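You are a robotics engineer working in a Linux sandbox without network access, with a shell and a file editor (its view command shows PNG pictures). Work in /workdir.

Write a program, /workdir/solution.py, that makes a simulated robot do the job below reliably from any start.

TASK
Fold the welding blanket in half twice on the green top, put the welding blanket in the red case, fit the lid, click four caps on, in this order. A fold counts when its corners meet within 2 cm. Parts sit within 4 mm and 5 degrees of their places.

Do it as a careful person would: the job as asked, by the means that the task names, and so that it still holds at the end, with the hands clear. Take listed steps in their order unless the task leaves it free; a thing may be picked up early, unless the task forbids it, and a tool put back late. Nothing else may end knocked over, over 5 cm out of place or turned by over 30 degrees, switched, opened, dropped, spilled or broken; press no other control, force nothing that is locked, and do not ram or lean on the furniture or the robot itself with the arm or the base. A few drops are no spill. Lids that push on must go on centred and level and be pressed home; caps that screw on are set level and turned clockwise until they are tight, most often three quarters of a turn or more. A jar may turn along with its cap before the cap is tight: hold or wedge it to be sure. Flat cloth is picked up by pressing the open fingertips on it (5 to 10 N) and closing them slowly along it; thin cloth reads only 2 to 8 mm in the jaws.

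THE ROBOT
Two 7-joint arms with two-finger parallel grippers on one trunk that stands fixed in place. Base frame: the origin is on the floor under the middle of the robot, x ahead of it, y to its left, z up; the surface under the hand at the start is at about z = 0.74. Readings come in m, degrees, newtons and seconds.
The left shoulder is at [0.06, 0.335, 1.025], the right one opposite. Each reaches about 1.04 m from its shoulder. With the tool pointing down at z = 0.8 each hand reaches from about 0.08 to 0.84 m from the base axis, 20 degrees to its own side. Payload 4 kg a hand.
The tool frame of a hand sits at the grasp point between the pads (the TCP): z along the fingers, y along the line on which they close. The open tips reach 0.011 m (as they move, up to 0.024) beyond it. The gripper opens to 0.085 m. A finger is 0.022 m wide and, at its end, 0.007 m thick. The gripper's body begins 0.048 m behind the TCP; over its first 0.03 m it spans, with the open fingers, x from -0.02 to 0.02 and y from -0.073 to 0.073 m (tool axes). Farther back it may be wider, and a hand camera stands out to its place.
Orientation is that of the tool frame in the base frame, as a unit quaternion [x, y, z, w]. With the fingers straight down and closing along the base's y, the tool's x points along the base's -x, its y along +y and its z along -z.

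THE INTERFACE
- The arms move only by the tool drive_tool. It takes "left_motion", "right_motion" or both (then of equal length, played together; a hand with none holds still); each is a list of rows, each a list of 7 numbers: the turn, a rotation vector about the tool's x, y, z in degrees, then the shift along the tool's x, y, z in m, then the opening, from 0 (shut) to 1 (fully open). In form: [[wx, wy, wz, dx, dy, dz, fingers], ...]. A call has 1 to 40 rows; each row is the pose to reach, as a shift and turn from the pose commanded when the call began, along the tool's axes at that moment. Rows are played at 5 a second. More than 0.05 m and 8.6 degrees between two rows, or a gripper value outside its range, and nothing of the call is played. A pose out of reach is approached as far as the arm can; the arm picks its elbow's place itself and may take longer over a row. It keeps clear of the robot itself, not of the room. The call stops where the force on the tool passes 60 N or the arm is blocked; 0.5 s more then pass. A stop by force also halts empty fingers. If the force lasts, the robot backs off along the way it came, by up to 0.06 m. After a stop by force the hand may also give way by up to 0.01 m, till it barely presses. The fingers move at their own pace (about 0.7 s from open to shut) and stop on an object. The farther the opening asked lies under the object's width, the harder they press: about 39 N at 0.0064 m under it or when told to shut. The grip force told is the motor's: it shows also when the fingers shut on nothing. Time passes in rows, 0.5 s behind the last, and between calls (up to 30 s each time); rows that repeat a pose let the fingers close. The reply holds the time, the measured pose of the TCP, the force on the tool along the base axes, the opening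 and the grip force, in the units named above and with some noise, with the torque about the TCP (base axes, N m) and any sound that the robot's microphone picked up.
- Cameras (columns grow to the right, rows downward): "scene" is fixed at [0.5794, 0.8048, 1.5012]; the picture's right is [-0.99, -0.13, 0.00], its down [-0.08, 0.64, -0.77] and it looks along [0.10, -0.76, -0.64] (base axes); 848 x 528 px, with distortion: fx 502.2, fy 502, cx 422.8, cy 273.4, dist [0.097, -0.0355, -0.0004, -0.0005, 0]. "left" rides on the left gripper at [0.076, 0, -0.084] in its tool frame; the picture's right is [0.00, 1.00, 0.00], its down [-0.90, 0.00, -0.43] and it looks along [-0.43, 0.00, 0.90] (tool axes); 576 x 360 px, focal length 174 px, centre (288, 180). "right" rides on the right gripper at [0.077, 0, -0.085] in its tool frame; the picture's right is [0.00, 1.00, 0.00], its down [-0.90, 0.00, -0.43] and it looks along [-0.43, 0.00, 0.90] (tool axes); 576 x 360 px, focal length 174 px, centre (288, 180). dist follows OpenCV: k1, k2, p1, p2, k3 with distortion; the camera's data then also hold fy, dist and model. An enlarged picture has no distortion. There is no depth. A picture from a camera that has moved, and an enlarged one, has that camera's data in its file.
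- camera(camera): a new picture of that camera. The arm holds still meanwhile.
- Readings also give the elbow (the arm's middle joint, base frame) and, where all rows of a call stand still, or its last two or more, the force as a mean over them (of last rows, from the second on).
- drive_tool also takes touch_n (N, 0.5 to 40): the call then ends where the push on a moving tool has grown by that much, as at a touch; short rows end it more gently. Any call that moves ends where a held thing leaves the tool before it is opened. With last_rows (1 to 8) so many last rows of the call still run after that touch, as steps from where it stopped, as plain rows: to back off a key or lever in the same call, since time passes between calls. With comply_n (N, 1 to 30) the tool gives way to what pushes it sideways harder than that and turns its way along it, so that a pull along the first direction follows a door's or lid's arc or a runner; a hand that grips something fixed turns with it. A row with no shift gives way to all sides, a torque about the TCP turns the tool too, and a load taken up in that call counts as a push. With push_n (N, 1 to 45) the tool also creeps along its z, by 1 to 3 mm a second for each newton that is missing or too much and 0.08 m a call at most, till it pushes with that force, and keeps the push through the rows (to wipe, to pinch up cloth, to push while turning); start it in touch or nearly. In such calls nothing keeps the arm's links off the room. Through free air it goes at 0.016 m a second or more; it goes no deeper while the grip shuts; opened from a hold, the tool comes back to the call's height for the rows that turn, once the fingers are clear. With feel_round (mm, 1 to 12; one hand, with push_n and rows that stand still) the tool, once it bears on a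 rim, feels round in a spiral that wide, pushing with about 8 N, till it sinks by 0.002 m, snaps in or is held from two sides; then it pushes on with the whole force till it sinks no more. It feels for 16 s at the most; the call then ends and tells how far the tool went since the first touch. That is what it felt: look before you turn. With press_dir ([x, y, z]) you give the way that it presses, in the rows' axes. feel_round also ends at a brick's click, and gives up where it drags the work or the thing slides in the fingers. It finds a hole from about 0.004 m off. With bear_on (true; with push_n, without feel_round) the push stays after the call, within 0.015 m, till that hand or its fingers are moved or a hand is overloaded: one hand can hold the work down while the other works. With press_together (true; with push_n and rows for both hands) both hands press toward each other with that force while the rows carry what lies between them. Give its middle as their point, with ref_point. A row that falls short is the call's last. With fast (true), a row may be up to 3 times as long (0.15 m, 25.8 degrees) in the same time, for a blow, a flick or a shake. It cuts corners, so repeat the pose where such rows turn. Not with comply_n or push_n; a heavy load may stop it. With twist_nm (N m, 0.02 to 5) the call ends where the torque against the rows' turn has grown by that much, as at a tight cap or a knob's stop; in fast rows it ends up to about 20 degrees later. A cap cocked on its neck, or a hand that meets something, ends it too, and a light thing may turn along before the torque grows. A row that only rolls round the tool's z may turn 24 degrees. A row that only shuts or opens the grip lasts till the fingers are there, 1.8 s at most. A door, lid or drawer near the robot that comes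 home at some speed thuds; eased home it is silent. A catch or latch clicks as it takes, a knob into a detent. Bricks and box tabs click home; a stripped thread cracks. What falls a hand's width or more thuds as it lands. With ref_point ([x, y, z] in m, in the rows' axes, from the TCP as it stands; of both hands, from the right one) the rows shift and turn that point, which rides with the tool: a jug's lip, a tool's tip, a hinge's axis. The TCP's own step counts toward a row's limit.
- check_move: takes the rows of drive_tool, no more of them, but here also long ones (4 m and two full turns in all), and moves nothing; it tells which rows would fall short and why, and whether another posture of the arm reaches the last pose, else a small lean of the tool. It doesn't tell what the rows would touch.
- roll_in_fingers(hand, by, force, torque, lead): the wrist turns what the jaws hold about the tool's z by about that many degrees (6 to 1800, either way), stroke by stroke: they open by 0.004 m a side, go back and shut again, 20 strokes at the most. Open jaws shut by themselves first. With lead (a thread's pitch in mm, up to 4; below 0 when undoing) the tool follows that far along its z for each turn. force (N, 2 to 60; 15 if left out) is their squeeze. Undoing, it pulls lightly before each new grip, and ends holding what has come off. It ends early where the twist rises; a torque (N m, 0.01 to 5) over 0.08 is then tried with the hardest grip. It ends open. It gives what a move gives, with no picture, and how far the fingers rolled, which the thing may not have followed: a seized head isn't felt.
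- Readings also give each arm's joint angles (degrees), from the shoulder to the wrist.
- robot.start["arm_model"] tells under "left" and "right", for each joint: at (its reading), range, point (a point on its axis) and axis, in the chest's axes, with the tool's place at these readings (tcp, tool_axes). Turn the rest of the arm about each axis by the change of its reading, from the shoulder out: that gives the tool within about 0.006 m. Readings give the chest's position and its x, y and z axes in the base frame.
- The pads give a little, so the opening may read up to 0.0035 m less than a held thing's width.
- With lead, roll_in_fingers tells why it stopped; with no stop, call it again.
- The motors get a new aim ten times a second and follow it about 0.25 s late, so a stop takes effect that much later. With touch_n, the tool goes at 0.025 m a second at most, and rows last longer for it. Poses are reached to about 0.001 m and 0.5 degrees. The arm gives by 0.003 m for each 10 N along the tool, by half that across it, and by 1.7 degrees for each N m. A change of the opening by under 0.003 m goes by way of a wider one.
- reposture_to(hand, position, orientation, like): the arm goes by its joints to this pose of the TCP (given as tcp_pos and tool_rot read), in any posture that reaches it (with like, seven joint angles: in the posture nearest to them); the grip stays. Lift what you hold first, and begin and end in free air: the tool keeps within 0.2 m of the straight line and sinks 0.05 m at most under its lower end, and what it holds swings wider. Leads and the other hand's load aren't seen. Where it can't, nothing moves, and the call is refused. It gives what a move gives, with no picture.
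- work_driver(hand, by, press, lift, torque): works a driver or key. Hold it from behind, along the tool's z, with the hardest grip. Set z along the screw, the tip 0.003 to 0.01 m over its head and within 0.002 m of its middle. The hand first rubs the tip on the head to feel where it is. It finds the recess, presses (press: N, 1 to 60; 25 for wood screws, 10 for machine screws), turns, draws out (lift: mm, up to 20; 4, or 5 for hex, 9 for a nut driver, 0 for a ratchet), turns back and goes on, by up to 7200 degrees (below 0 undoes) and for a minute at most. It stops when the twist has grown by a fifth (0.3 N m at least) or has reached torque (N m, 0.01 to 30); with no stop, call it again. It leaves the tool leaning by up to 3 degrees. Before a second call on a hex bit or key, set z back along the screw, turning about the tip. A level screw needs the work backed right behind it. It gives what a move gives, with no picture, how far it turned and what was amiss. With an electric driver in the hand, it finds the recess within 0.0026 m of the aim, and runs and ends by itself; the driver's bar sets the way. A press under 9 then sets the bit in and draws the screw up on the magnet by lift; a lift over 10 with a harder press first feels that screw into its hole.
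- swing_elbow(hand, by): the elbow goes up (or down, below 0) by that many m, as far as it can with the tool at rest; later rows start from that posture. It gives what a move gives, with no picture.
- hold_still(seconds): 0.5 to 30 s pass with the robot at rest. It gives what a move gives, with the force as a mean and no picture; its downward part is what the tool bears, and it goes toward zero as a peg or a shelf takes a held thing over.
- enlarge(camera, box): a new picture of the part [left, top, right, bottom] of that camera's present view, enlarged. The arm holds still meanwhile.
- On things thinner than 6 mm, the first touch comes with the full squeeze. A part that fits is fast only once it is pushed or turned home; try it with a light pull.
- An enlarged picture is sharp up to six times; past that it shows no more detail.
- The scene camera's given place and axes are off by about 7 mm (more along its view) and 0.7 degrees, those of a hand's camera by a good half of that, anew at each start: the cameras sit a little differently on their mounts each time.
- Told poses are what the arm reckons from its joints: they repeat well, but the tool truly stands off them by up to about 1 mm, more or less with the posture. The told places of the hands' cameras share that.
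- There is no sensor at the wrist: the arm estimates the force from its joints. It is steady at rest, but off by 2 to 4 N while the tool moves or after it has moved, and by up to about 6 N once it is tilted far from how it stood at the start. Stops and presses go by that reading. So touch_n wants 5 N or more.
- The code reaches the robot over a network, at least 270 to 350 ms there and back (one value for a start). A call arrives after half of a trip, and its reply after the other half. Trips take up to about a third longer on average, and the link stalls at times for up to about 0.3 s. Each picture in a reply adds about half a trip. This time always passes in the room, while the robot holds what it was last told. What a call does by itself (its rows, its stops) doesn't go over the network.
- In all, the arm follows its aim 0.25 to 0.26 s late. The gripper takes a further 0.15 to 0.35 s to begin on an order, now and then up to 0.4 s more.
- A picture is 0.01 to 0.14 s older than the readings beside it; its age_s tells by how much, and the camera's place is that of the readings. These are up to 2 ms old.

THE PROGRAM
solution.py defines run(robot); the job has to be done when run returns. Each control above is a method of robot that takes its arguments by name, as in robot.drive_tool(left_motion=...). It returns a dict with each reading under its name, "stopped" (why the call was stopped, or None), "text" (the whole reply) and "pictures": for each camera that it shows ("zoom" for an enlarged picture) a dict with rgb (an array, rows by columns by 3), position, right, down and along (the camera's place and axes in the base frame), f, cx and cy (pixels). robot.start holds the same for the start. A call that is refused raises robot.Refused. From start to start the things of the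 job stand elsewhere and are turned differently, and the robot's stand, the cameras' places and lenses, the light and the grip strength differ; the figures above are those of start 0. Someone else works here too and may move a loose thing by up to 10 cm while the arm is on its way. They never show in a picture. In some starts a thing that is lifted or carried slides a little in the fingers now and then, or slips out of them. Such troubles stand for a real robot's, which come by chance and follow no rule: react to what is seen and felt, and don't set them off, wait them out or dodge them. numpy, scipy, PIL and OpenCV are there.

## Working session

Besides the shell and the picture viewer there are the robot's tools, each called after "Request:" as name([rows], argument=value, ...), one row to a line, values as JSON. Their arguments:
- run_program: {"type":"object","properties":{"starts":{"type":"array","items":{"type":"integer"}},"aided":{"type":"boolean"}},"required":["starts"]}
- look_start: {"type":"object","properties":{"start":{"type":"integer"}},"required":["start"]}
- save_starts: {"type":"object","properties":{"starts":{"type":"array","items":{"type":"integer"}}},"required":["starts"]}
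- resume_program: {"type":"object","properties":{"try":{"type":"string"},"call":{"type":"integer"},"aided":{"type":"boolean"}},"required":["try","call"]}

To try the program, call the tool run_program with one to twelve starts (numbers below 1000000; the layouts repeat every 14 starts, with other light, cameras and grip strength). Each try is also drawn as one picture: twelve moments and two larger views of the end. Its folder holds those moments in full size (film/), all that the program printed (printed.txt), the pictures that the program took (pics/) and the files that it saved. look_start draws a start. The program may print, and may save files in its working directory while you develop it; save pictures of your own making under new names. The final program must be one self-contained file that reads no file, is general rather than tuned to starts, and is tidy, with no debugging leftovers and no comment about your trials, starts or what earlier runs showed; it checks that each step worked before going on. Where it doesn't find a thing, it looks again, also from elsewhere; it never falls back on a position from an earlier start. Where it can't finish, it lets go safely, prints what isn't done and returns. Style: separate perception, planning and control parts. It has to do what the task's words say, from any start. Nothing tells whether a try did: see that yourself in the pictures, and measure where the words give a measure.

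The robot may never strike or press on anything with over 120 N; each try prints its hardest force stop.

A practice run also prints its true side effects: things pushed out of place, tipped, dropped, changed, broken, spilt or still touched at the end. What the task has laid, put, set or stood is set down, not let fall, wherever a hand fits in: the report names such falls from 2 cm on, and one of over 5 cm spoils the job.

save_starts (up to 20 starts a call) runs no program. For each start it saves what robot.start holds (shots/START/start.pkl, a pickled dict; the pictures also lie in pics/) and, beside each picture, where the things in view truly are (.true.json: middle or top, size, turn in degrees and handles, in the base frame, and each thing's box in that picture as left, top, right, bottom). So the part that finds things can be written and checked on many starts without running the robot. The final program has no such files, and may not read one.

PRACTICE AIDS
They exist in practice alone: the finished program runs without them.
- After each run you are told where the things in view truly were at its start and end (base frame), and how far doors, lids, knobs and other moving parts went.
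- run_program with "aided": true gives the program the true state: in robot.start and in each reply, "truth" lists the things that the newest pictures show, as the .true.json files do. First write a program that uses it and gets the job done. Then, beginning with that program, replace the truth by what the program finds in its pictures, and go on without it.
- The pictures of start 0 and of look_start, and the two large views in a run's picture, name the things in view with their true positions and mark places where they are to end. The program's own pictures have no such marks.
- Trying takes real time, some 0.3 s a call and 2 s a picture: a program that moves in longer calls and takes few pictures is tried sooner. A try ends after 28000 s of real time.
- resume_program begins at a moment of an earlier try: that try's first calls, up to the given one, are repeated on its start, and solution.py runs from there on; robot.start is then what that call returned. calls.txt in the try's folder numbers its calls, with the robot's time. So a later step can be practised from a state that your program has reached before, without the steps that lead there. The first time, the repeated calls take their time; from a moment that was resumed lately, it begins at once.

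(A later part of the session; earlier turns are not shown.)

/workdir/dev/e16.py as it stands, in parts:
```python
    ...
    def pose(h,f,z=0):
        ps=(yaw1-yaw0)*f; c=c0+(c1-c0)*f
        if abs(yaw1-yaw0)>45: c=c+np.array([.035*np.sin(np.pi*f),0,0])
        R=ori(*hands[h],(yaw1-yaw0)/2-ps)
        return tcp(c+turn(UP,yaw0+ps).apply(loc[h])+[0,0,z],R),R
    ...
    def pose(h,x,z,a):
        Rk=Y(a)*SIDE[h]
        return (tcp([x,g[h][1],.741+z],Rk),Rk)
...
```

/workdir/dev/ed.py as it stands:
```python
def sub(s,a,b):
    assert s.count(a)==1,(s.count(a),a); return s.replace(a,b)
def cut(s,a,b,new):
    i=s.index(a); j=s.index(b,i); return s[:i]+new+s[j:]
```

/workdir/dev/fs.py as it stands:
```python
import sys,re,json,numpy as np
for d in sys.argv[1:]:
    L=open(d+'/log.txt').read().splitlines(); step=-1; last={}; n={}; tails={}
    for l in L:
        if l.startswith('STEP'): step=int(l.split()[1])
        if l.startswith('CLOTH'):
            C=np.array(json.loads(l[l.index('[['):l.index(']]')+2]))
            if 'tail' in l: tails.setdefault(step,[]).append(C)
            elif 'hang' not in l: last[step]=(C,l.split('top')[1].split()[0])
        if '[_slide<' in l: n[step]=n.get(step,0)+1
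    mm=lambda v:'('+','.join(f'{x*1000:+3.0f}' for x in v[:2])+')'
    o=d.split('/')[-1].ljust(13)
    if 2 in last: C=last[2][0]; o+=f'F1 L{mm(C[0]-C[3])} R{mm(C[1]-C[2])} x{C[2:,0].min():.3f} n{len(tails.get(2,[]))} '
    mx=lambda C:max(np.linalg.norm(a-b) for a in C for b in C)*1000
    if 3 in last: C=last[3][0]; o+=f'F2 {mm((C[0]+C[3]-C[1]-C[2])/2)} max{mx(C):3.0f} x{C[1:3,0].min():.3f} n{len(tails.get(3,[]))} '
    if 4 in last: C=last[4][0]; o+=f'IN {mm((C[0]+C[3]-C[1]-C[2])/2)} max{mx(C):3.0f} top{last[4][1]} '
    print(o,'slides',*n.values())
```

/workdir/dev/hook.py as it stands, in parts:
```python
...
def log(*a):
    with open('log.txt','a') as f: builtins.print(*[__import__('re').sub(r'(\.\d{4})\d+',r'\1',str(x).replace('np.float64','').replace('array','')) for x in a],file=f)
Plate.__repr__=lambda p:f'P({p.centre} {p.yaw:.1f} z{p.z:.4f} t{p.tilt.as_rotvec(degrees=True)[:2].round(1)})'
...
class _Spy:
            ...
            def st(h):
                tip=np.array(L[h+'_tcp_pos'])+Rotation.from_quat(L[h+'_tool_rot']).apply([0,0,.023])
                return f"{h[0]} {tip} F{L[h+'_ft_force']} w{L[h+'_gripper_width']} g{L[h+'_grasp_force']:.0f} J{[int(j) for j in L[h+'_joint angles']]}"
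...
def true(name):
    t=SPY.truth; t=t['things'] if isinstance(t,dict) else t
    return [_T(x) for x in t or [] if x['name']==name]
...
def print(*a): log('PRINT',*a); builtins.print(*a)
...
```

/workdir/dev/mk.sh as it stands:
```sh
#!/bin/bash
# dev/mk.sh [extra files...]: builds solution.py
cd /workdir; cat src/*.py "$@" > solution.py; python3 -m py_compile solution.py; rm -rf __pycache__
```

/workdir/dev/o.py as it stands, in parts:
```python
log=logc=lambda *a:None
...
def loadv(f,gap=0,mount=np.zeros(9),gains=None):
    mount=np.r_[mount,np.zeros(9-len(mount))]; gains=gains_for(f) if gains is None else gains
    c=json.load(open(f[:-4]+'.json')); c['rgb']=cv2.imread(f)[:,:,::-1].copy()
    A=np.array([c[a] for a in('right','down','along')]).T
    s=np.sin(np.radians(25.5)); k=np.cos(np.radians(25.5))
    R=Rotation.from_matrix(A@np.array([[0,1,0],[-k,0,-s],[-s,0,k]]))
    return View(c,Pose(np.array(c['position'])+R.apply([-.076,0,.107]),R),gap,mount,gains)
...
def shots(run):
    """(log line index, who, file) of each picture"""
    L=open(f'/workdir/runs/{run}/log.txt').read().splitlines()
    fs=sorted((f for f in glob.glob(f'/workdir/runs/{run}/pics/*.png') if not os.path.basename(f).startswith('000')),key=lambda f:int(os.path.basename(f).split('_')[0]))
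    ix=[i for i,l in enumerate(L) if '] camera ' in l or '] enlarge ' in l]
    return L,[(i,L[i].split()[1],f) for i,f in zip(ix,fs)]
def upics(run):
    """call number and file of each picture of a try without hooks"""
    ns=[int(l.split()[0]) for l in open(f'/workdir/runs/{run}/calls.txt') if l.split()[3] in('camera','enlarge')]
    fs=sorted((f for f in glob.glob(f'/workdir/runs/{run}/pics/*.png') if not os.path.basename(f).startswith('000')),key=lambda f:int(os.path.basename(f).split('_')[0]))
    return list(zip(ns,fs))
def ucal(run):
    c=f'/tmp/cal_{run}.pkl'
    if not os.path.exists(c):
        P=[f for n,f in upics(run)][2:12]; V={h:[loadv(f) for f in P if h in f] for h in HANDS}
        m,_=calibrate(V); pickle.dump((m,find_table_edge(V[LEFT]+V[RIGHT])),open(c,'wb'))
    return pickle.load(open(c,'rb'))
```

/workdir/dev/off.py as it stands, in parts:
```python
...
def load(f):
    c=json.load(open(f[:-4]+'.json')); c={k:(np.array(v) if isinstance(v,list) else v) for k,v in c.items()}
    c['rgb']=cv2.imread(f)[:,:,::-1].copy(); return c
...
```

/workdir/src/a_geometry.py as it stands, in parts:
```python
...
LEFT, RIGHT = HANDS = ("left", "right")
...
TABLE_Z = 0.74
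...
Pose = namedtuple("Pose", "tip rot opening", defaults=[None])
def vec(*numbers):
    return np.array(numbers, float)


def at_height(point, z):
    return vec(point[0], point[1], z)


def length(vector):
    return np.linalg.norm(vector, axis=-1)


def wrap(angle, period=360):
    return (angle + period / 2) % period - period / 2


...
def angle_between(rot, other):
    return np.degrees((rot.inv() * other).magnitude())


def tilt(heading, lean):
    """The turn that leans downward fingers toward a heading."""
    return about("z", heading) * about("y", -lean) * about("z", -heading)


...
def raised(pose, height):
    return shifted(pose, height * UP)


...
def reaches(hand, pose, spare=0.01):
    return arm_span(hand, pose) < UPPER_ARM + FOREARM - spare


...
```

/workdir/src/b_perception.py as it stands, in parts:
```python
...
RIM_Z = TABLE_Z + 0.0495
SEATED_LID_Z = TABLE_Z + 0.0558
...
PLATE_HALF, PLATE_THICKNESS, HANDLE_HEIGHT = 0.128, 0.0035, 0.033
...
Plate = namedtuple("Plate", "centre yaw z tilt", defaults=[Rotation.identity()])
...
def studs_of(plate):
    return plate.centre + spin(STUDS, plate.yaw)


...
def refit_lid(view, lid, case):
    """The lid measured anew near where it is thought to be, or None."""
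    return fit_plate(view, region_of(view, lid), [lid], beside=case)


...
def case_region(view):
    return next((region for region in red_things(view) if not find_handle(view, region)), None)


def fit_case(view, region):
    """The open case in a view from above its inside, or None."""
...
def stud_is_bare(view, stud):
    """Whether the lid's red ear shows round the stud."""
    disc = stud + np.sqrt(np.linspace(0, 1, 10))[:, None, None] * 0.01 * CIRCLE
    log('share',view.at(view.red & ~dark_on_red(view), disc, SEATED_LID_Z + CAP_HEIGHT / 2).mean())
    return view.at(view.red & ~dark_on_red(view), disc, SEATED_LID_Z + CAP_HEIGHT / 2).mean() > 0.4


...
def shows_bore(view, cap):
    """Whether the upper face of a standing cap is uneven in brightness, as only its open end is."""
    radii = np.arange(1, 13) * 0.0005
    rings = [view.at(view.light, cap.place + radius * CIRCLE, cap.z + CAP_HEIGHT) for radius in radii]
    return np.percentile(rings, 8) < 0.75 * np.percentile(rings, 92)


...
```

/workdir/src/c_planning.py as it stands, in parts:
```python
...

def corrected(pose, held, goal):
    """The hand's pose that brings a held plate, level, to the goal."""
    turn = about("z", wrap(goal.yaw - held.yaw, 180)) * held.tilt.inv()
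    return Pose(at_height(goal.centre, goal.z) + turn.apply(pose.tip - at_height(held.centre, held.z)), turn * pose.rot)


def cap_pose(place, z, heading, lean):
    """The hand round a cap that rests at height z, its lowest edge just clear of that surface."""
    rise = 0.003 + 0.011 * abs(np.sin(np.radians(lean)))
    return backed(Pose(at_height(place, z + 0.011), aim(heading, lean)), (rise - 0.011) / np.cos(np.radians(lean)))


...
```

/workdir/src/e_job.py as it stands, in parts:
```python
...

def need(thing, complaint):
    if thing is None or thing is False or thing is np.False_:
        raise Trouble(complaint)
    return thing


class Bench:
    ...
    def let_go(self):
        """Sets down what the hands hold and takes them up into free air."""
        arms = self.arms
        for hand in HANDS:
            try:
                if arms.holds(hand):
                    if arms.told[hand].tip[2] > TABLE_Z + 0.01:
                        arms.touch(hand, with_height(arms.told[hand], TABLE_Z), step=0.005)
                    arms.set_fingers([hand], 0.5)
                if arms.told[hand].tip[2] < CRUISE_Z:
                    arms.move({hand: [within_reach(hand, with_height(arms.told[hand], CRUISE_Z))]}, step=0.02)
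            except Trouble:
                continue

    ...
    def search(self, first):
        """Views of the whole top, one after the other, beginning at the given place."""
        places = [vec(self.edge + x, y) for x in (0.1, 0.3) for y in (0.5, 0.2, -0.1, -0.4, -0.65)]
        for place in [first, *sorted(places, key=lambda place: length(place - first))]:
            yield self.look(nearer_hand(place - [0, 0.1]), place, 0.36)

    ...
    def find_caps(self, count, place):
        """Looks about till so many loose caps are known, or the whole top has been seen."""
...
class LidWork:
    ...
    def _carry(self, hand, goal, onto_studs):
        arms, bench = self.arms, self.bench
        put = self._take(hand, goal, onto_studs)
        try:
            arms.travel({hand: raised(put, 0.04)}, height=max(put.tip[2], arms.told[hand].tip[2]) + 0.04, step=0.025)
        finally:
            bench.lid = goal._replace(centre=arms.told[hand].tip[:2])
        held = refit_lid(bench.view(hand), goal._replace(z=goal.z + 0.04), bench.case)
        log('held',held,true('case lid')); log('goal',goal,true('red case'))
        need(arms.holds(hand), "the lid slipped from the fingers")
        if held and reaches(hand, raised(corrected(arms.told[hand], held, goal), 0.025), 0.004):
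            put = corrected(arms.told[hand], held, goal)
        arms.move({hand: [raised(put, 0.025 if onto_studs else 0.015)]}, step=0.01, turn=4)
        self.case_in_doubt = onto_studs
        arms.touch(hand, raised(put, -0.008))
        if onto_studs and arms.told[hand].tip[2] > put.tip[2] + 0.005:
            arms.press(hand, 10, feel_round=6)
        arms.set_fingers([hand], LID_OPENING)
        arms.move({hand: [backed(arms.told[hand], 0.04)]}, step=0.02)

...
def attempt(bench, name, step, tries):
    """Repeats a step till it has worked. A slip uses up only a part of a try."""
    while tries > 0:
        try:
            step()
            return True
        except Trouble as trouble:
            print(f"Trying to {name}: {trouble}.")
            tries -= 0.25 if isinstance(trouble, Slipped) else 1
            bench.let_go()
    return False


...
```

```bash
cd /workdir && cat > /tmp/t.py <<'E'
exec(open('dev/o.py').read())
import re
np.set_printoptions(precision=1,suppress=True,linewidth=200)
runs=pickle.load(open('/tmp/runs.pkl','rb'))
for f in sorted(glob.glob('runs/0[3-6]*/log.txt')):
    r=f.split('/')[1]; s=int(re.search(r'start(\d+)',f).group(1))
    if 'held P(' not in open(f).read(): continue
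    L,S=shots(r)
    for i,l in enumerate(L):
        if l.startswith('held P(') and 'z0.7958' in L[i+1] and 'T(' in l:
            P=lambda l:np.array([*map(float,re.search(r'P\(\[([^\]]*)\]',l).group(1).split()),float(re.search(r'\] (-?[\d.]+) z',l).group(1))])
            tc=np.array([t for t in json.load(open(f'shots/{s%14}/pics/000_scene.true.json'))['things'] if t['name']=='blanket case'][0]['top'][:2])
            T=np.array(json.loads(re.search(r'T\((\[[^\]]*\])',l).group(1)))[:2]
            h,g=P(l),P(L[i+1]); pressed=any('[press<_carry' in x for x in L[i:i+7])
            tip=np.array(re.search(r' r \[([^\]]*)\]',[x for x in L[:i] if ' J[' in x][-1]).group(1).split(),float)[:2]
            m=ucal(runs[s])[0][RIGHT]; v=loadv([f for j,w,f in S if j<i][-1],.016,m)
            case=Plate(g[:2],g[2],RIM_Z); n=refit_lid(v,case._replace(z=SEATED_LID_Z+.04),case)
            c=None
            for j,w,ff in [x for x in S if x[0]<i][-2::-1][:4]:
                if 'right' not in ff: continue
                vv=loadv(ff,0,m); reg=case_region(vv); c=reg is not None and fit_case(vv,reg)
                if c: break
            print(r,int(pressed),'true-tip',(T-tip)*1000,'old-tip',(h[:2]-tip)*1000,'new-tip',(n.centre-tip)*1000,round(wrap(n.yaw-90,180),1),n.tilt.as_rotvec(degrees=True)[:2],'case old',(g[:2]-tc)*1000,'new',c and (c.centre-tc)*1000)
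E
python3 /tmp/t.py
```

```text
043_start1 0 true-tip [0.3 0.5] old-tip [2.5 1.4] new-tip [2.8 1.5] 0.1 [0.1 0.9] case old [ 1.5 -0.3] new [ 1.9 -0.4]
043_start12 1 true-tip [0.1 1.2] old-tip [-2.2  1. ] new-tip [-2.2  1.1] 0.0 [ 0.4 -0.9] case old [ 1.3 -1.3] new [ 1.5 -0.8]
043_start13 0 true-tip [-0.7 -0.7] old-tip [1.4 1.3] new-tip [1.2 1.3] 0.1 [-0.5  0.9] case old [1.8 1. ] new [1.1 0.1]
043_start14 0 true-tip [-0.5 -1.4] old-tip [ 2.7 -0.2] new-tip [ 2.5 -0.1] -0.0 [0.3 1.1] case old [ 1.4 -0.3] new [1.4 0.1]
043_start15 0 true-tip [-0.5 -1.5] old-tip [1.9 0.9] new-tip [2.1 0.7] -0.1 [0.2 0.9] case old [1.  0.7] new [1.2 0.1]
043_start18 1 true-tip [ 0.2 -0.7] old-tip [-1.8  0.3] new-tip [-2.1  0.3] -0.1 [-0.1 -0.9] case old [ 0.  -0.2] new [0.2 0.1]
043_start19 1 true-tip [-0.3  0.4] old-tip [2.9 0.9] new-tip [2.9 1. ] 0.4 [0.  1.1] case old [ 1.7 -1.2] new [ 2.  -0.6]
043_start20 0 true-tip [ 1.3 -0.8] old-tip [-1.4 -0.1] new-tip [2. 1.] -0.1 [0.1 0.7] case old [-1.2  0.1] new [0.1 0.7]
043_start23 0 true-tip [-0.1 -1.3] old-tip [1.3 0.7] new-tip [1.7 0.4] -0.2 [0.1 0.8] case old [-0.3  1. ] new [ 0.4 -0. ]
043_start24 1 true-tip [0.8 0.8] old-tip [-2.   1.5] new-tip [-2.   1.6] -0.1 [ 0.3 -0.9] case old [ 0.5 -2.3] new [ 0.9 -1.4]
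043_start25 0 true-tip [ 0.2 -0.2] old-tip [2.3 0.6] new-tip [2.5 0.7] -0.3 [0. 1.] case old [ 1.  -1.2] new [ 1.  -1.3]
048_start1 0 true-tip [ 0.6 -1. ] old-tip [2.4 0.7] new-tip [3.  0.6] -0.2 [0.6 1. ] case old [ 1.3 -0.3] new [ 1.7 -0.5]
048_start15 0 true-tip [ 0.  -2.1] old-tip [2.4 0.4] new-tip [2.7 0.1] -0.1 [0.1 0.7] case old [1.1 0.9] new [1.3 0.2]
048_start17 0 true-tip [-0.5  1.7] old-tip [1.9 1.7] new-tip [1.8 1.9] 0.4 [0.4 0.8] case old [ 1.8 -1.6] new [ 1.5 -1.2]
048_start20 1 true-tip [ 1.4 -0.4] old-tip [-1.4  0.1] new-tip [-2.7  1.4] 0.1 [ 0.2 -1.4] case old [-1.2 -0.2] new [0.1 0.4]
048_start21 1 true-tip [-0.8  0.1] old-tip [2.1 0.4] new-tip [1.9 0.4] 0.3 [-0.1  1.6] case old [ 1.3 -2. ] new [ 1. -2.]
048_start22 1 true-tip [-0.1  1.2] old-tip [1.4 1.7] new-tip [1.5 1.7] 0.1 [0.  1.5] case old [ 0.1 -1.4] new [ 0.4 -1.3]
048_start26 1 true-tip [0.2 0.1] old-tip [-1.7 -1.3] new-tip [-1.3  0.2] -0.3 [-0.4 -0.9] case old [ 0.4 -1.3] new [ 1.2 -0.9]
048_start27 1 true-tip [-0.3  1.7] old-tip [-1.1  2. ] new-tip [-2.2  2. ] -0.0 [ 0.1 -1.2] case old [ 2.3 -1. ] new [ 1.9 -1.2]
048_start8 1 true-tip [ 0.2 -2.7] old-tip [1.8 0.3] new-tip [ 2.9 -0. ] -0.2 [0.2 1.1] case old [-0.5  1.2] new [1.  0.9]
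050_start16 1 true-tip [-0.1  0.4] old-tip [-0.5  1.1] new-tip [-0.9  1. ] -0.3 [ 0.2 -0.5] case old [ 2.4 -1.3] new [ 2.4 -1.5]
050_start26 1 true-tip [0.1 2.2] old-tip [-1.7  0.8] new-tip [-1.1  2.2] -0.0 [ 0.1 -0.4] case old [ 0.5 -1.3] new [ 1.3 -1. ]
050_start28 0 true-tip [-0.2  0.3] old-tip [1.9 0.7] new-tip [1.9 0.8] -0.1 [0.3 1.3] case old [ 0.3 -1.4] new [ 0.4 -1.3]
050_start29 1 true-tip [-0.5  1. ] old-tip [2.8 1.3] new-tip [-2.9  1.4] 0.2 [ 0.  -1.2] case old [ 1.4 -0.6] new [ 1.3 -1.2]
050_start30 0 true-tip [ 0.4 -0.5] old-tip [1.3 1.1] new-tip [1.7 1. ] -0.5 [0.2 1. ] case old [-0.2  0.5] new [0.6 0. ]
050_start31 0 true-tip [-0.2 -0.7] old-tip [ 2.  -0.1] new-tip [1.9 0. ] 0.1 [-0.   0.3] case old [ 0.9 -0.1] new [ 0.4 -0. ]
050_start32 0 true-tip [0.2 0. ] old-tip [2.1 0.6] new-tip [2.1 0.4] 0.0 [0.1 1.1] case old [ 0.6 -1. ] new [ 0.7 -1.5]
050_start33 1 true-tip [0.2 0.4] old-tip [1.9 1.1] new-tip [1.8 1.1] 0.1 [0.  0.9] case old [ 0.5 -1.2] new [ 0.3 -1.2]
050_start34 0 true-tip [-0.6 -1.3] old-tip [ 2.8 -0.4] new-tip [ 2.8 -0.3] 0.6 [-0.2  1. ] case old [ 3.3 -0.3] new [ 2.9 -0.7]
050_start8 1 true-tip [ 0.9 -2.2] old-tip [1.9 0.7] new-tip [3.  0.4] -0.4 [0.3 1.3] case old [-0.4  1.2] new [1.  0.8]
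```

```bash
cd /workdir && grep -h -B1 "^goal.*z0.7958" runs/0[45]*/log.txt | grep "^held" | grep -o "z0.[0-9]*" | tr '\n' ' '; python3 - <<'E'
import sys; sys.path.insert(0,'dev')
from ed import *
p='src/c_planning.py'; s=open(p).read()
s=cut(s,'def corrected(','def cap_pose(','''def plan_lid_landing(hand, pose, held, goal, planned):
    """The hand's pose that brings the held lid, level, to the goal. It is the planned one unless
    the handle has slid along the pads or tipped between them."""
    pads = pose.rot.apply([0, 1, 0])
    level = Rotation.from_rotvec(-pads * (held.tilt.as_rotvec() @ pads))
    lever = pose.tip - at_height(held.centre, held.z)
    landing = Pose(at_height(goal.centre, goal.z) + level.apply(lever - pads * (lever @ pads)), level * pose.rot)
    has_slid = length((landing.tip - planned.tip)[:2]) > 0.003 or angle_between(landing.rot, planned.rot) > 1.5
    return landing if has_slid and reaches(hand, raised(landing, 0.025), 0.004) else planned


''')
open(p,'w').write(s)
p='src/e_job.py'; s=open(p).read()
s=sub(s,'''        if held and reaches(hand, raised(corrected(arms.told[hand], held, goal), 0.025), 0.004):
            put = corrected(arms.told[hand], held, goal)
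''','''        if held:
            put = plan_lid_landing(hand, arms.told[hand], held, goal, put)
''')
open(p,'w').write(s)
E
grep -n "corrected(" src/*.py; sed -n '/^def dark_on_red/,$p' src/b_perception.py
```

```text
z0.8362 z0.8364 z0.8294 z0.8346 z0.8315 z0.8351 z0.8324 z0.8360 z0.8347 z0.8352 z0.8355 z0.8363 z0.8353 z0.8367 z0.8332 z0.8348 z0.8360 z0.8303 z0.8369 z0.8338 z0.8350 z0.8356 z0.8335 z0.8347 z0.8330 z0.8368 z0.8351 z0.8355 z0.8344 z0.8351 def dark_on_red(view):
    shade = view.light / (np.median(view.light[view.red]) if view.red.any() else 255)
    return (shade < 0.4) | (~view.red & (shade < 0.75))


def dark_on_green(view):
    """What is dark and not green, marked ever more strictly so as to leave out shadows; and how dark it is."""
    def nearby_mean(image):
        window = (int(view.focal / 2),) * 2
        weights, total = (cv2.blur(layer.astype(np.float32), window) for layer in (view.green, image * view.green))
        return (total + 1e-4) / (weights + 1e-4)

    shade, tint = view.light / nearby_mean(view.light), view.redness - view.yellowness
    masks = [(view.redness > nearby_mean(view.redness) + 0.08) | (shade < 0.45),
             (tint > nearby_mean(tint) + 0.15) | (shade < 0.3),
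             cv2.GaussianBlur(tint, (0, 0), view.focal / 500) > nearby_mean(tint) + 0.22]
    return [mask & ~view.red & ~view.orange & (on_table(view) | (shade < 0.8)) for mask in masks], shade


def cap_middle(cap):
    return at_height(cap.place, cap.z + (CAP_HEIGHT / 2 if cap.mouth[2] else CAP_RADIUS))


def cap_rims(cap):
    """Points on the cap's three circular edges."""
    circle = CIRCLE[::3] @ (np.eye(3)[:2] if cap.mouth[2] else np.array([UP, np.cross(UP, cap.mouth)]))
    edges = [(0, CAP_RADIUS), (CAP_HEIGHT - CAP_CHAMFER, CAP_RADIUS), (CAP_HEIGHT, CAP_RADIUS - CAP_CHAMFER)]
    mouth = cap_middle(cap) + CAP_HEIGHT / 2 * cap.mouth
    return np.vstack([mouth - depth * cap.mouth + radius * circle for depth, radius in edges])


def fit_cap(view, pixels, z):
    """The cap, standing or lying at the height z, whose outline is most like the pixels; and its
    misfit, which is under 1 for a true cap."""
    guess = view.on_plane(pixels.mean(0), z + CAP_HEIGHT / 2)
    pixel_size = (at_height(guess, z) - view.origin) @ view.axes[:, 2] / view.focal

    def cap_of(state):
        return Cap(state[:2], z, at_height(spin([1, 0], 5000 * state[2]), 0) if len(state) > 2 else -UP)

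    def gaps(state):
        return (pixels @ CIRCLE.T - (view.pixels(cap_rims(cap_of(state))) @ CIRCLE.T).max(0)).max(1) * pixel_size

    standing, *lying = (least_squares(gaps, state, loss="soft_l1", f_scale=pixel_size, max_nfev=20)
                        for state in [guess, *(vec(*guess, yaw / 5000) for yaw in range(0, 360, 45))])
    lying = min(lying, key=lambda fit: fit.cost)
    fit = lying if lying.cost < 0.6 * standing.cost else standing
    return cap_of(fit.x), np.percentile(np.abs(fit.fun), 80) / (0.0005 + 0.55 * pixel_size)


def shows_bore(view, cap):
    """Whether the upper face of a standing cap is uneven in brightness, as only its open end is."""
    radii = np.arange(1, 13) * 0.0005
    rings = [view.at(view.light, cap.place + radius * CIRCLE, cap.z + CAP_HEIGHT) for radius in radii]
    return np.percentile(rings, 8) < 0.75 * np.percentile(rings, 92)


def find_caps(view, lid):
    """The caps on the top and on the lid."""
    over_lid = plate_distance(lid, view.plane_map(lid.z)) < -0.002
    over_lid &= hull_of(view.red & over_lid)
    ground = over_lid | on_table(view)
    masks, shade = dark_on_green(view)
    fits = []
    for dark in masks:
        black = view.clear & np.where(over_lid, dark_on_red(view) & ~view.green, dark)
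        labels, _ = ndimage.label(ndimage.binary_opening(ndimage.binary_fill_holes(black), iterations=2))
        for label in 1 + np.flatnonzero(np.bincount(labels.ravel())[1:] < (0.36 * view.focal) ** 2):
            blob = labels == label
            on_lid = over_lid[blob].mean() > 0.4
            cut_off = blob[2:-2, 2:-2].sum() < blob.sum()
            if cut_off or ground[blob].mean() < 0.6 or (not on_lid and np.percentile(shade[blob], 10) > 0.8):
                continue
            pixels, out = view.border(blob, view.clear & ~black)
            if len(pixels) > 2 * np.sqrt(blob.sum()) and length(out.mean(0)) < 0.5:
                cap, misfit = fit_cap(view, pixels, lid.z if on_lid else TABLE_Z)
                if misfit < 1 and hull_area(pixels) > 0.45 * hull_area(view.pixels(cap_rims(cap))):
                    fits.append((cap, misfit))
    return merged(cap for cap, _ in sorted(fits, key=lambda fit: fit[1]))


def held_cap_offset(view, cap, heading):
    """How far ahead of its expected place the held cap has slid between the pads; 0 unless that is plain."""
    ahead = spin([1, 0], heading)
    z = cap_middle(cap)[2]
    expected = (view.on_plane(view.pixels(cap_rims(cap)), z) - cap.place) @ ahead
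    steps = np.arange(-0.028, 0.028, 0.0005)
    line = cap.place + steps[:, None] * ahead
    green = view.at(view.redness, line, z) < np.median(view.redness[view.green]) + 0.08
    dark = view.at(dark_on_red(view), line, z) > 0.5
    labels, count = ndimage.label(ndimage.binary_closing(dark & ~green, np.ones(7)))
    for run in (steps[labels == label] for label in range(1, count + 1)):
        offset = run.mean() - (expected.min() + expected.max()) / 2
        if abs(np.ptp(run) - np.ptp(expected)) < 0.005 and abs(offset) > 0.003:
            return offset * ahead
    return 0 * ahead


def is_loose(cap, case):
    """False for a cap on a stud, for a part of the handle, and for what shows within the open case."""
    local = spin(cap.place - case.centre, -case.yaw)
    if cap.z > RIM_Z:
        return length(STUDS - local).min() > CAP_RADIUS and box_distance(local, HANDLE_HALVES) > 0
    return box_distance(local, PLATE_HALF) > 0.005


def apart(cap, other):
    return length(cap.place - other.place) > 1.2 * CAP_RADIUS


def others_than(cap, caps):
    return [other for other in caps if apart(cap, other)]


def merged(caps):
    """The caps, each once."""
    kept = []
    for cap in caps:
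        if all(apart(cap, other) for other in kept):
            kept.append(cap)
    return kept
```

```bash
cd /workdir && python3 - <<'E'
import sys; sys.path.insert(0,'dev')
from ed import *
p='src/e_job.py'; s=open(p).read()
s=sub(s,'''def need(thing, complaint):''','''# A picture that shows too little for a fit raises one of the last three.
MISHAPS = (Trouble, ValueError, IndexError, cv2.error)


def need(thing, complaint):''')
s=sub(s,'''            yield
        except Trouble:''','''            yield
        except MISHAPS:''')
s=sub(s,"        except Trouble as trouble:","        except MISHAPS as trouble:")
open(p,'w').write(s)
E
cat > /tmp/t.py <<'E'
import os; os.environ['OMP_NUM_THREADS']='1'; os.environ['OPENBLAS_NUM_THREADS']='1'
exec(open('dev/o.py').read())
from multiprocessing import Pool
runs=pickle.load(open('/tmp/runs.pkl','rb'))
def job(r):
    s=int(r.split('start')[1]); m,edge=ucal(runs[s]); U=upics(r); o=[]
    T=json.load(open(f'shots/{s%14}/pics/000_scene.true.json'))['things']; tl=[t for t in T if t['name']=='case lid'][0]; tc=[t for t in T if t['name']=='blanket case'][0]['top']
    lid=Plate(vec(*tl['centre'][:2]),tl['yaw'],TABLE_Z+PLATE_THICKNESS); seat=Plate(vec(*tc[:2]),-90,SEATED_LID_Z)
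    caps=np.array([t['centre'][:2] for t in T if t['name']=='black cap'])
    f=U[14][1]; c=find_caps(loadv(f,0,m[f[:-4].split('_')[-1]]),lid); o.append(f'survey {len(c)} err '+str([round(1000*length(caps-k.place).min()) for k in c]))
    for (n0,f0),(n,f) in zip(U,U[1:]):
        if 'zoom' in f:
            h=f0[:-4].split('_')[-1]; L=lid if n<100 else seat
            va,vb=loadv(f,.0357,m[h]),loadv(f,.0357,m[h],np.ones(3)); a,b=find_caps(va,L),find_caps(vb,L)
            if len(a)!=len(b) or not a or length(a[0].place-b[0].place)>.0005 or a[0].mouth[2]!=b[0].mouth[2] or shows_bore(va,a[0])!=shows_bore(vb,b[0]): o.append(f'{n}: {[(k.place,k.mouth[2]) for k in a]} vs {[(k.place,k.mouth[2]) for k in b]}')
    for n,f in U[-2:]:
        v=loadv(f,0,m[RIGHT]); o.append([bool(stud_is_bare(v,st)) for st in studs_of(seat) if abs(st[0]-v.origin[0])<.1])
    return r,o
with Pool(2) as p:
    for r,o in p.map(job,[d[5:] for d in sorted(glob.glob('runs/068_*')) if d[-2:] not in('68','73')]+['058_start51','058_start49','052_start35','058_start52']): print(r,*o)
E
python3 /tmp/t.py | sed 's/array//g; s/np.float64//g'; dev/mk.sh dev/hook.py
```

```text
068_start64 survey 4 err [1, 0, 0, 0] 199: [] vs [] 202: [] vs [] [False, False] [False, False]
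068_start65 survey 4 err [1, 2, 5, 1] [False, False] [False, False]
068_start66 survey 4 err [2, 2, 2, 1] 258: [] vs [] 261: [] vs [] [False, False] [False, False]
068_start67 survey 4 err [1, 1, 0, 1] [False, False] [False, False]
068_start69 survey 3 err [1, 1, 1] [False, False] [False, False]
068_start70 survey 4 err [1, 1, 1, 0] [False, False] [False, False]
068_start71 survey 4 err [1, 2, 1, 1] [False, False] [False, False]
068_start72 survey 4 err [2, 1, 1, 1] [False, False] [False, False]
068_start74 survey 4 err [1, 0, 1, 1] [False, False] [False, False]
068_start75 survey 4 err [1, 1, 2, 1] [False, False] [False, False]
058_start51 survey 4 err [1, 2, 4, 1] [False, False] [False, False]
058_start49 survey 4 err [1, 1, 1, 1] [False, False] [False, False]
052_start35 survey 4 err [1, 1, 1, 0] [False, False] [False, False]
058_start52 survey 4 err [1, 2, 1, 0] [False, False] [False, False]
```

Request:
run_program(starts=[68,73,66,75,8,24,34], aided=true)

```text
start 68: the program ran to its end; ended at 742 s after 303 calls; force stops 0; side effects: none; picture: runs/069_start68/film.png
truly, at the start (base frame, m): welding blanket middle [0.767, -0.128, 0.741], its own corners [[0.558, 0.073, 0.741], [0.571, -0.329, 0.741], [0.969, -0.322, 0.741], [0.956, 0.079, 0.741]], 100% lying open; green top top [0.87, -0.1, 0.74], turned -90.0 degrees; blanket case top [0.715, -0.485, 0.744], turned -90.0 degrees; case lid middle [0.774, 0.3, 0.758], turned -90.0 degrees; black cap middle [0.547, 0.131, 0.748], turned -64.0 degrees; black cap middle [0.671, 0.117, 0.748], turned 170.0 degrees; black cap middle [0.567, 0.279, 0.748], turned -137.0 degrees; black cap middle [0.585, 0.427, 0.748], turned 105.0 degrees
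truly, at the end (base frame, m): green top top [0.87, -0.1, 0.74], turned -90.0 degrees; blanket case top [0.715, -0.485, 0.744], turned -90.0 degrees; case lid middle [0.716, -0.486, 0.81], turned -90.0 degrees; black cap middle [0.855, -0.545, 0.804], turned -121.0 degrees; black cap middle [0.855, -0.425, 0.804], turned 76.0 degrees; black cap middle [0.575, -0.545, 0.804], turned 149.0 degrees; black cap middle [0.575, -0.425, 0.804], turned 26.0 degrees; red case middle [0.715, -0.485, 0.773], turned -90.0 degrees
Trying to make room for folding: the load slipped from the fingers.
The job is done.

start 73: the program ran to its end; ended at 765 s after 320 calls; force stops 0; side effects: none; picture: runs/069_start73/film.png
truly, at the start (base frame, m): welding blanket middle [0.76, 0.0, 0.741], its own corners [[0.55, 0.2, 0.741], [0.563, -0.201, 0.741], [0.961, -0.194, 0.741], [0.948, 0.207, 0.741]], 100% lying open; green top top [0.87, 0.0, 0.74], turned -90.0 degrees; blanket case top [0.715, -0.385, 0.744], turned -90.0 degrees; case lid middle [0.761, 0.382, 0.758], turned -86.0 degrees; black cap middle [0.566, 0.231, 0.748], turned 158.0 degrees; black cap middle [0.544, 0.284, 0.748], turned 124.0 degrees; black cap middle [0.531, 0.501, 0.748], turned 142.0 degrees; black cap middle [0.568, 0.396, 0.748], turned -152.0 degrees
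truly, at the end (base frame, m): green top top [0.87, 0.0, 0.74], turned -90.0 degrees; blanket case top [0.715, -0.385, 0.744], turned -90.0 degrees; case lid middle [0.715, -0.386, 0.81], turned -90.0 degrees; black cap middle [0.855, -0.445, 0.804], turned 98.0 degrees; black cap middle [0.854, -0.325, 0.804], turned 74.0 degrees; black cap middle [0.574, -0.325, 0.804], turned 65.0 degrees; black cap middle [0.575, -0.445, 0.804], turned 125.0 degrees; red case middle [0.715, -0.385, 0.773], turned -90.0 degrees
Trying to fit the lid: the lid does not sit on the case.
The job is done.

start 66: the program ran to its end; ended at 683 s after 275 calls; force stops 0; side effects: none; picture: runs/069_start66/film.png
truly, at the start (base frame, m): welding blanket middle [0.722, -0.131, 0.741], its own corners [[0.513, 0.069, 0.741], [0.527, -0.332, 0.741], [0.924, -0.324, 0.741], [0.91, 0.076, 0.741]], 100% lying open; green top top [0.87, -0.1, 0.74], turned -90.0 degrees; blanket case top [0.715, -0.485, 0.744], turned -90.0 degrees; case lid middle [0.783, 0.316, 0.758], turned 90.0 degrees; black cap middle [0.542, 0.365, 0.748], turned -179.0 degrees; black cap middle [0.55, 0.167, 0.748], turned -93.0 degrees; black cap middle [0.558, 0.43, 0.748], turned 33.0 degrees; black cap middle [0.642, 0.144, 0.748], turned -12.0 degrees; red case middle [0.715, -0.485, 0.773], turned -90.0 degrees
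truly, at the end (base frame, m): green top top [0.87, -0.1, 0.74], turned -90.0 degrees; blanket case top [0.715, -0.485, 0.744], turned -90.0 degrees; case lid middle [0.716, -0.486, 0.81], turned -90.0 degrees; black cap middle [0.575, -0.425, 0.804], turned 116.0 degrees; black cap middle [0.855, -0.545, 0.806], turned -151.0 degrees; black cap middle [0.575, -0.545, 0.804], turned -63.0 degrees; black cap middle [0.855, -0.425, 0.804], turned -54.0 degrees; red case middle [0.715, -0.485, 0.773], turned -90.0 degrees
Trying to click the caps on: the arm was stopped: stopped in row 8 (right hand): the arm was blocked; the commanded pose is now the measured one.
The job is done.

start 75: the program ran to its end; ended at 800 s after 324 calls; force stops 0; side effects: none; picture: runs/069_start75/film.png
truly, at the start (base frame, m): welding blanket middle [0.757, -0.017, 0.741], its own corners [[0.569, 0.203, 0.741], [0.543, -0.197, 0.741], [0.939, -0.23, 0.741], [0.965, 0.17, 0.741]], 100% lying open; green top top [0.87, 0.0, 0.74], turned -90.0 degrees; blanket case top [0.715, -0.385, 0.744], turned -90.0 degrees; case lid middle [0.757, 0.378, 0.758], turned -174.0 degrees; black cap middle [0.553, 0.28, 0.748], turned 63.0 degrees; black cap middle [0.581, 0.429, 0.748], turned 166.0 degrees; black cap middle [0.579, 0.328, 0.748], turned -141.0 degrees; black cap middle [0.587, 0.487, 0.748], turned 91.0 degrees; red case middle [0.715, -0.385, 0.773], turned -90.0 degrees
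truly, at the end (base frame, m): green top top [0.87, 0.0, 0.74], turned -90.0 degrees; blanket case top [0.713, -0.385, 0.744], turned -90.0 degrees; case lid middle [0.713, -0.385, 0.81], turned -90.0 degrees; black cap middle [0.853, -0.325, 0.804], turned 13.0 degrees; black cap middle [0.573, -0.325, 0.804], turned 102.0 degrees; black cap middle [0.853, -0.444, 0.804], turned 61.0 degrees; black cap middle [0.573, -0.445, 0.804], turned 4.0 degrees; red case middle [0.713, -0.385, 0.773], turned -90.0 degrees
Trying to click the caps on: the load slipped from the fingers.
The job is done.

start 8: the program ran to its end; ended at 700 s after 297 calls; force stops 0; side effects: none; picture: runs/069_start8/film.png
truly, at the start (base frame, m): welding blanket middle [0.738, -0.114, 0.741], its own corners [[0.53, 0.087, 0.741], [0.542, -0.314, 0.741], [0.939, -0.309, 0.741], [0.927, 0.093, 0.741]], 100% lying open; green top top [0.87, -0.1, 0.74], turned -90.0 degrees; blanket case top [0.715, -0.485, 0.744], turned -90.0 degrees; case lid middle [0.765, 0.308, 0.758], turned -170.0 degrees; black cap middle [0.56, 0.137, 0.748], turned -68.0 degrees; black cap middle [0.554, 0.212, 0.748], turned 72.0 degrees; black cap middle [0.578, 0.337, 0.748], turned -155.0 degrees; black cap middle [0.541, 0.418, 0.748], turned -119.0 degrees; red case middle [0.715, -0.485, 0.773], turned -90.0 degrees
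truly, at the end (base frame, m): green top top [0.87, -0.1, 0.74], turned -90.0 degrees; blanket case top [0.715, -0.485, 0.744], turned -90.0 degrees; case lid middle [0.716, -0.486, 0.81], turned -90.0 degrees; black cap middle [0.855, -0.425, 0.804], turned -115.0 degrees; black cap middle [0.855, -0.545, 0.804], turned -53.0 degrees; black cap middle [0.575, -0.425, 0.804], turned 142.0 degrees; black cap middle [0.575, -0.545, 0.804], turned 145.0 degrees; red case middle [0.715, -0.485, 0.773], turned -90.0 degrees
Trying to click the caps on: the load slipped from the fingers.
The job is done.

start 24: the program ran to its end; ended at 648 s after 255 calls; force stops 0; side effects: none; picture: runs/069_start24/film.png
truly, at the start (base frame, m): welding blanket middle [0.722, -0.131, 0.741], its own corners [[0.513, 0.069, 0.741], [0.527, -0.332, 0.741], [0.924, -0.324, 0.741], [0.91, 0.076, 0.741]], 100% lying open; green top top [0.87, -0.1, 0.74], turned -90.0 degrees; blanket case top [0.715, -0.485, 0.744], turned -90.0 degrees; case lid middle [0.783, 0.316, 0.758], turned 90.0 degrees; black cap middle [0.542, 0.365, 0.748], turned -179.0 degrees; black cap middle [0.55, 0.167, 0.748], turned -93.0 degrees; black cap middle [0.558, 0.43, 0.748], turned 33.0 degrees; black cap middle [0.642, 0.144, 0.748], turned -12.0 degrees
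truly, at the end (base frame, m): green top top [0.87, -0.1, 0.74], turned -90.0 degrees; blanket case top [0.715, -0.485, 0.744], turned -90.0 degrees; case lid middle [0.716, -0.485, 0.81], turned -90.0 degrees; black cap middle [0.575, -0.425, 0.804], turned 124.0 degrees; black cap middle [0.855, -0.545, 0.804], turned -151.0 degrees; black cap middle [0.575, -0.545, 0.804], turned -61.0 degrees; black cap middle [0.855, -0.425, 0.804], turned -55.0 degrees; red case middle [0.715, -0.485, 0.773], turned -90.0 degrees
The job is done.

start 34: the program ran to its end; ended at 750 s after 304 calls; force stops 0; side effects: none; picture: runs/069_start34/film.png
truly, at the start (base frame, m): welding blanket middle [0.774, -0.01, 0.741], its own corners [[0.575, 0.201, 0.741], [0.569, -0.201, 0.741], [0.966, -0.214, 0.741], [0.973, 0.187, 0.741]], 100% lying open; green top top [0.87, 0.0, 0.74], turned -90.0 degrees; blanket case top [0.715, -0.385, 0.744], turned -90.0 degrees; case lid middle [0.767, 0.382, 0.758], turned 8.0 degrees; black cap middle [0.561, 0.417, 0.748], turned 135.0 degrees; black cap middle [0.552, 0.225, 0.748], turned -50.0 degrees; black cap middle [0.58, 0.365, 0.748], turned 39.0 degrees; black cap middle [0.543, 0.318, 0.748], turned -54.0 degrees
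truly, at the end (base frame, m): green top top [0.87, 0.0, 0.74], turned -90.0 degrees; blanket case top [0.714, -0.385, 0.744], turned -90.0 degrees; case lid middle [0.714, -0.384, 0.81], turned -90.0 degrees; black cap middle [0.574, -0.445, 0.804], turned 59.0 degrees; black cap middle [0.574, -0.325, 0.804], turned -96.0 degrees; black cap middle [0.854, -0.325, 0.804], turned -17.0 degrees; black cap middle [0.854, -0.445, 0.804], turned -123.0 degrees; red case middle [0.714, -0.385, 0.773], turned -90.0 degrees
The job is done.
```

```bash
cd /workdir && python3 dev/fs.py runs/069*; for d in runs/069*; do echo $d; grep -A8 "^held" $d/log.txt | grep -E "^held|^goal|press<_carry|touch<_carry" | cut -c1-130; done
```

```text
069_start24  F1 L( -4, -4) R( +1, +1) x0.524 n1 F2 ( -1, +1) max  9 x0.539 n1 IN ( -2, +3) max  9 top0.772  slides 1 1 1
069_start34  F1 L( +0, -3) R( -2, +3) x0.531 n1 F2 ( -2, +4) max  8 x0.538 n1 IN ( -2, +4) max  7 top0.768  slides 1 1 1
069_start66  F1 L( -3, -2) R( -2, +2) x0.514 n1 F2 ( -1, +1) max  7 x0.541 n1 IN ( -2, +3) max  9 top0.77  slides 1 1 1
069_start68  F1 L( -7, -5) R( +1, +0) x0.540 n1 F2 ( -5, +5) max 17 x0.549 n3 IN ( -0, +4) max 12 top0.772  slides 1 1 1
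069_start73  F1 L( -3, -4) R( +0, +1) x0.519 n1 F2 ( -3, +0) max 11 x0.549 n3 IN ( +0, -1) max 10 top0.772  slides 1 1 1
069_start75  F1 L( +1, -5) R( +2, +1) x0.516 n1 F2 ( -1, +3) max  9 x0.542 n3 IN ( -1, +3) max  8 top0.771  slides 1 1 1
069_start8   F1 L( -5, -3) R( +0, +2) x0.518 n1 F2 ( -2, -1) max  9 x0.547 n3 IN ( -1, -1) max  9 top0.767  slides 1 1 1
runs/069_start24
held P([ 0.6706 -0.021 ] -89.9 z0.7843 t[-0.3  0.4]) [T([0.667, -0.02, 0.799] -90.0 t1 [0.779, 0.819])]
goal P([ 0.6664 -0.02  ] -90.0 z0.7435 t[0. 0.]) [T([0.715, -0.485, 0.773] -90.0 t0 [0.74, 0.807])]
144 [touch<_carry<fit] t=377.3 r=467 l [ 0.6673 -0.0198  0.7513] F[1.2, 1.7, -2.4] w0.016 g25 J[23, 73, -29, 33, 29, 77, 50] !! ["
held P([ 0.7173 -0.4867] -90.1 z0.8345 t[ 0.1 -0.1]) [T([0.717, -0.486, 0.849] -90.0 t0 [0.83, 0.868])]
goal P([ 0.7164 -0.4863] -90.0 z0.7958 t[0. 0.]) [T([0.715, -0.485, 0.773] -90.0 t0 [0.74, 0.807])]
159 [touch<_carry<fit] t=414.6 r=491 r [ 0.7164 -0.4862  0.8189] F[-1.2, -1.0, -4.4] w0.016 g25 J[-24, 65, -38, 41, 35, 80, 89] !!
160 [press<_carry<fit] t=418.0 r=494 r [ 0.7153 -0.4854  0.8053] F[0.1, -0.7, -1.5] w0.016 g24 J[-24, 66, -37, 43, 35, 78, 88] !! 
runs/069_start34
held P([ 0.6674 -0.0009] -89.3 z0.7828 t[ 0.3 -0.6]) [T([0.668, 0.0, 0.798] -89.0 t0 [0.779, 0.816])]
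goal P([0.667 0.   ] -89.9 z0.7435 t[0. 0.]) [T([0.715, -0.385, 0.773] -90.0 t0 [0.74, 0.807])]
155 [touch<_carry<fit] t=397.2 r=499 l [ 0.6675 -0.0005  0.7512] F[0.2, 1.2, -2.4] w0.0161 g40 J[20, 71, -32, 38, 31, 75, 50] !! [
held P([ 0.7167 -0.3835] -89.8 z0.8345 t[-0.1 -0.4]) [T([0.717, -0.384, 0.849] -90.0 t0 [0.831, 0.868])]
goal P([ 0.7175 -0.3856] -89.9 z0.7958 t[0. 0.]) [T([0.715, -0.385, 0.773] -90.0 t0 [0.74, 0.807])]
171 [touch<_carry<fit] t=432.7 r=524 r [ 0.717  -0.3856  0.8164] F[-0.7, -1.4, -3.8] w0.0157 g40 J[-17, 63, -39, 47, 36, 77, 78] !
172 [press<_carry<fit] t=450.9 r=552 r [ 0.7149 -0.3845  0.8033] F[-4.3, -2.5, 4.5] w0.0161 g40 J[-17, 63, -37, 50, 34, 74, 79] !!
runs/069_start66
held P([ 0.6699 -0.0214] -89.8 z0.7831 t[-0.2  0.3]) [T([0.667, -0.02, 0.798] -90.0 t1 [0.778, 0.818])]
goal P([ 0.6669 -0.02  ] -90.0 z0.7435 t[0. 0.]) [T([0.715, -0.485, 0.773] -90.0 t0 [0.74, 0.807])]
144 [touch<_carry<fit] t=377.1 r=468 l [ 0.6672 -0.0195  0.7514] F[-1.4, -0.7, -1.0] w0.016 g32 J[22, 73, -29, 33, 29, 77, 50] !! 
held P([ 0.7151 -0.4856] -89.9 z0.8349 t[ 0.6 -0.7]) [T([0.717, -0.486, 0.85] -90.0 t1 [0.83, 0.87])]
goal P([ 0.7169 -0.4867] -90.0 z0.7958 t[0. 0.]) [T([0.715, -0.485, 0.773] -90.0 t0 [0.74, 0.807])]
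160 [touch<_carry<fit] t=413.0 r=493 r [ 0.7165 -0.4864  0.8175] F[-0.5, 0.8, -2.4] w0.016 g32 J[-24, 66, -39, 41, 35, 80, 89] !! 
161 [press<_carry<fit] t=417.4 r=498 r [ 0.7155 -0.4871  0.8038] F[-0.8, 1.7, -2.7] w0.016 g32 J[-24, 66, -38, 42, 35, 78, 89] !! 
runs/069_start68
held P([ 0.7  -0.02] -89.8 z0.7811 t[0.3 0.4]) [T([0.701, -0.019, 0.797] -89.0 t1 [0.776, 0.818])]
goal P([ 0.7017 -0.02  ] -89.9 z0.7435 t[0. 0.]) [T([0.715, -0.485, 0.773] -90.0 t0 [0.74, 0.807])]
160 [touch<_carry<fit] t=404.2 r=506 l [ 0.7028 -0.0237  0.7532] F[0.3, -0.4, -0.3] w0.016 g39 J[15, 74, -37, 33, 26, 71, 57] !! [
held P([ 0.715  -0.4843] -90.1 z0.8316 t[ 0.4 -0.9]) [T([0.716, -0.485, 0.846] -90.0 t0 [0.827, 0.866])]
goal P([ 0.7164 -0.4865] -89.9 z0.7958 t[0. 0.]) [T([0.715, -0.485, 0.773] -90.0 t0 [0.74, 0.807])]
174 [touch<_carry<fit] t=439.5 r=530 r [ 0.7165 -0.4867  0.8074] F[0.2, -0.3, 0.6] w0.016 g39 J[-24, 66, -39, 42, 36, 78, 88] !! [
runs/069_start73
held P([ 0.6669 -0.0009] -89.8 z0.7836 t[-0.2 -0.2]) [T([0.667, 0.001, 0.798] -90.0 t0 [0.779, 0.817])]
goal P([0.6668 0.    ] -89.8 z0.7435 t[0. 0.]) [T([0.715, -0.385, 0.773] -90.0 t0 [0.74, 0.807])]
150 [touch<_carry<fit] t=377.1 r=486 l [0.6673 0.     0.752 ] F[2.3, 1.7, -1.5] w0.0157 g43 J[19, 71, -32, 38, 32, 75, 49] !! ["st
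held P([ 0.7145 -0.3876] -90.1 z0.8331 t[ 0.1 -1. ]) [T([0.716, -0.388, 0.848] -90.0 t0 [0.83, 0.867])]
goal P([ 0.7173 -0.3875] -89.8 z0.7958 t[0. 0.]) [T([0.715, -0.385, 0.773] -90.0 t0 [0.74, 0.807])]
166 [touch<_carry<fit] t=412.6 r=510 r [ 0.7156 -0.3857  0.8167] F[0.0, 1.5, -4.0] w0.0159 g44 J[-18, 64, -41, 48, 37, 77, 77] !! 
167 [press<_carry<fit] t=417.7 r=515 r [ 0.7145 -0.3873  0.8119] F[0.2, -0.3, -0.1] w0.0157 g44 J[-20, 61, -40, 55, 38, 70, 74] !!
held P([0.6645 0.0003] -89.7 z0.7823 t[ 0.2 -0.8]) [T([0.666, 0.0, 0.797] -90.0 t0 [0.778, 0.817])]
goal P([0.6668 0.    ] -89.8 z0.7435 t[0. 0.]) [T([0.715, -0.385, 0.773] -90.0 t0 [0.74, 0.807])]
182 [touch<_carry<fit] t=449.0 r=537 r [0.6675 0.0007 0.7518] F[0.1, 0.4, -1.1] w0.0157 g43 J[18, 72, -38, 37, 37, 76, 48] !! ["st
held P([ 0.7197 -0.3858] -89.7 z0.8352 t[0.1 1.4]) [T([0.717, -0.386, 0.85] -90.0 t1 [0.83, 0.87])]
goal P([ 0.7171 -0.3872] -89.8 z0.7958 t[0. 0.]) [T([0.715, -0.385, 0.773] -90.0 t0 [0.74, 0.807])]
196 [touch<_carry<fit] t=479.0 r=558 r [ 0.7164 -0.387   0.8176] F[0.0, 1.1, -0.1] w0.0157 g44 J[-18, 64, -41, 47, 37, 78, 78] !! 
197 [press<_carry<fit] t=497.6 r=586 r [ 0.7142 -0.3866  0.8031] F[3.0, 5.2, 2.7] w0.0159 g44 J[-19, 64, -40, 49, 35, 75, 79] !! [
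runs/069_start75
held P([0.6671 0.0019] -90.0 z0.7831 t[0.3 0.6]) [T([0.666, 0.0, 0.797] -90.0 t0 [0.778, 0.816])]
goal P([0.6658 0.    ] -89.9 z0.7435 t[0. 0.]) [T([0.715, -0.385, 0.773] -90.0 t0 [0.74, 0.807])]
149 [touch<_carry<fit] t=376.2 r=484 l [ 0.6666 -0.0004  0.7523] F[-0.7, -1.0, -3.1] w0.0161 g38 J[28, 68, -1, 39, 0, 71, -118] !!
held P([ 0.7188 -0.386 ] -89.8 z0.8354 t[0.4 1.4]) [T([0.716, -0.387, 0.849] -90.0 t1 [0.829, 0.869])]
goal P([ 0.7164 -0.3859] -89.9 z0.7958 t[0. 0.]) [T([0.715, -0.385, 0.773] -90.0 t0 [0.74, 0.807])]
169 [touch<_carry<fit] t=418.5 r=515 r [ 0.7164 -0.3851  0.8175] F[-0.8, 0.3, -3.2] w0.0161 g37 J[-18, 64, -42, 47, 38, 78, 77] !!
170 [press<_carry<fit] t=436.9 r=541 r [ 0.7131 -0.383   0.8042] F[-4.1, -3.3, 9.1] w0.0156 g36 J[-18, 64, -39, 50, 36, 75, 77] !!
runs/069_start8
held P([ 0.7006 -0.021 ] -89.9 z0.7757 t[-12.6   0.4]) [T([0.7, -0.019, 0.79] -90.0 t12 [0.744, 0.836])]
goal P([ 0.7009 -0.02  ] -90.1 z0.7435 t[0. 0.]) [T([0.715, -0.485, 0.773] -90.0 t0 [0.74, 0.807])]
151 [touch<_carry<fit] t=374.1 r=481 l [ 0.7008 -0.0232  0.7576] F[-0.1, -1.1, -0.8] w0.0161 g38 J[21, 71, -8, 34, -2, 70, -113] !
held P([ 0.7181 -0.4828] -90.3 z0.8340 t[0.5 1. ]) [T([0.716, -0.485, 0.849] -90.0 t0 [0.829, 0.868])]
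goal P([ 0.716  -0.4843] -90.0 z0.7958 t[0. 0.]) [T([0.715, -0.485, 0.773] -90.0 t0 [0.74, 0.807])]
166 [touch<_carry<fit] t=409.2 r=507 r [ 0.7155 -0.4838  0.8043] F[-2.0, -0.6, -2.0] w0.0161 g37 J[-24, 66, -36, 43, 33, 78, 89] !
```

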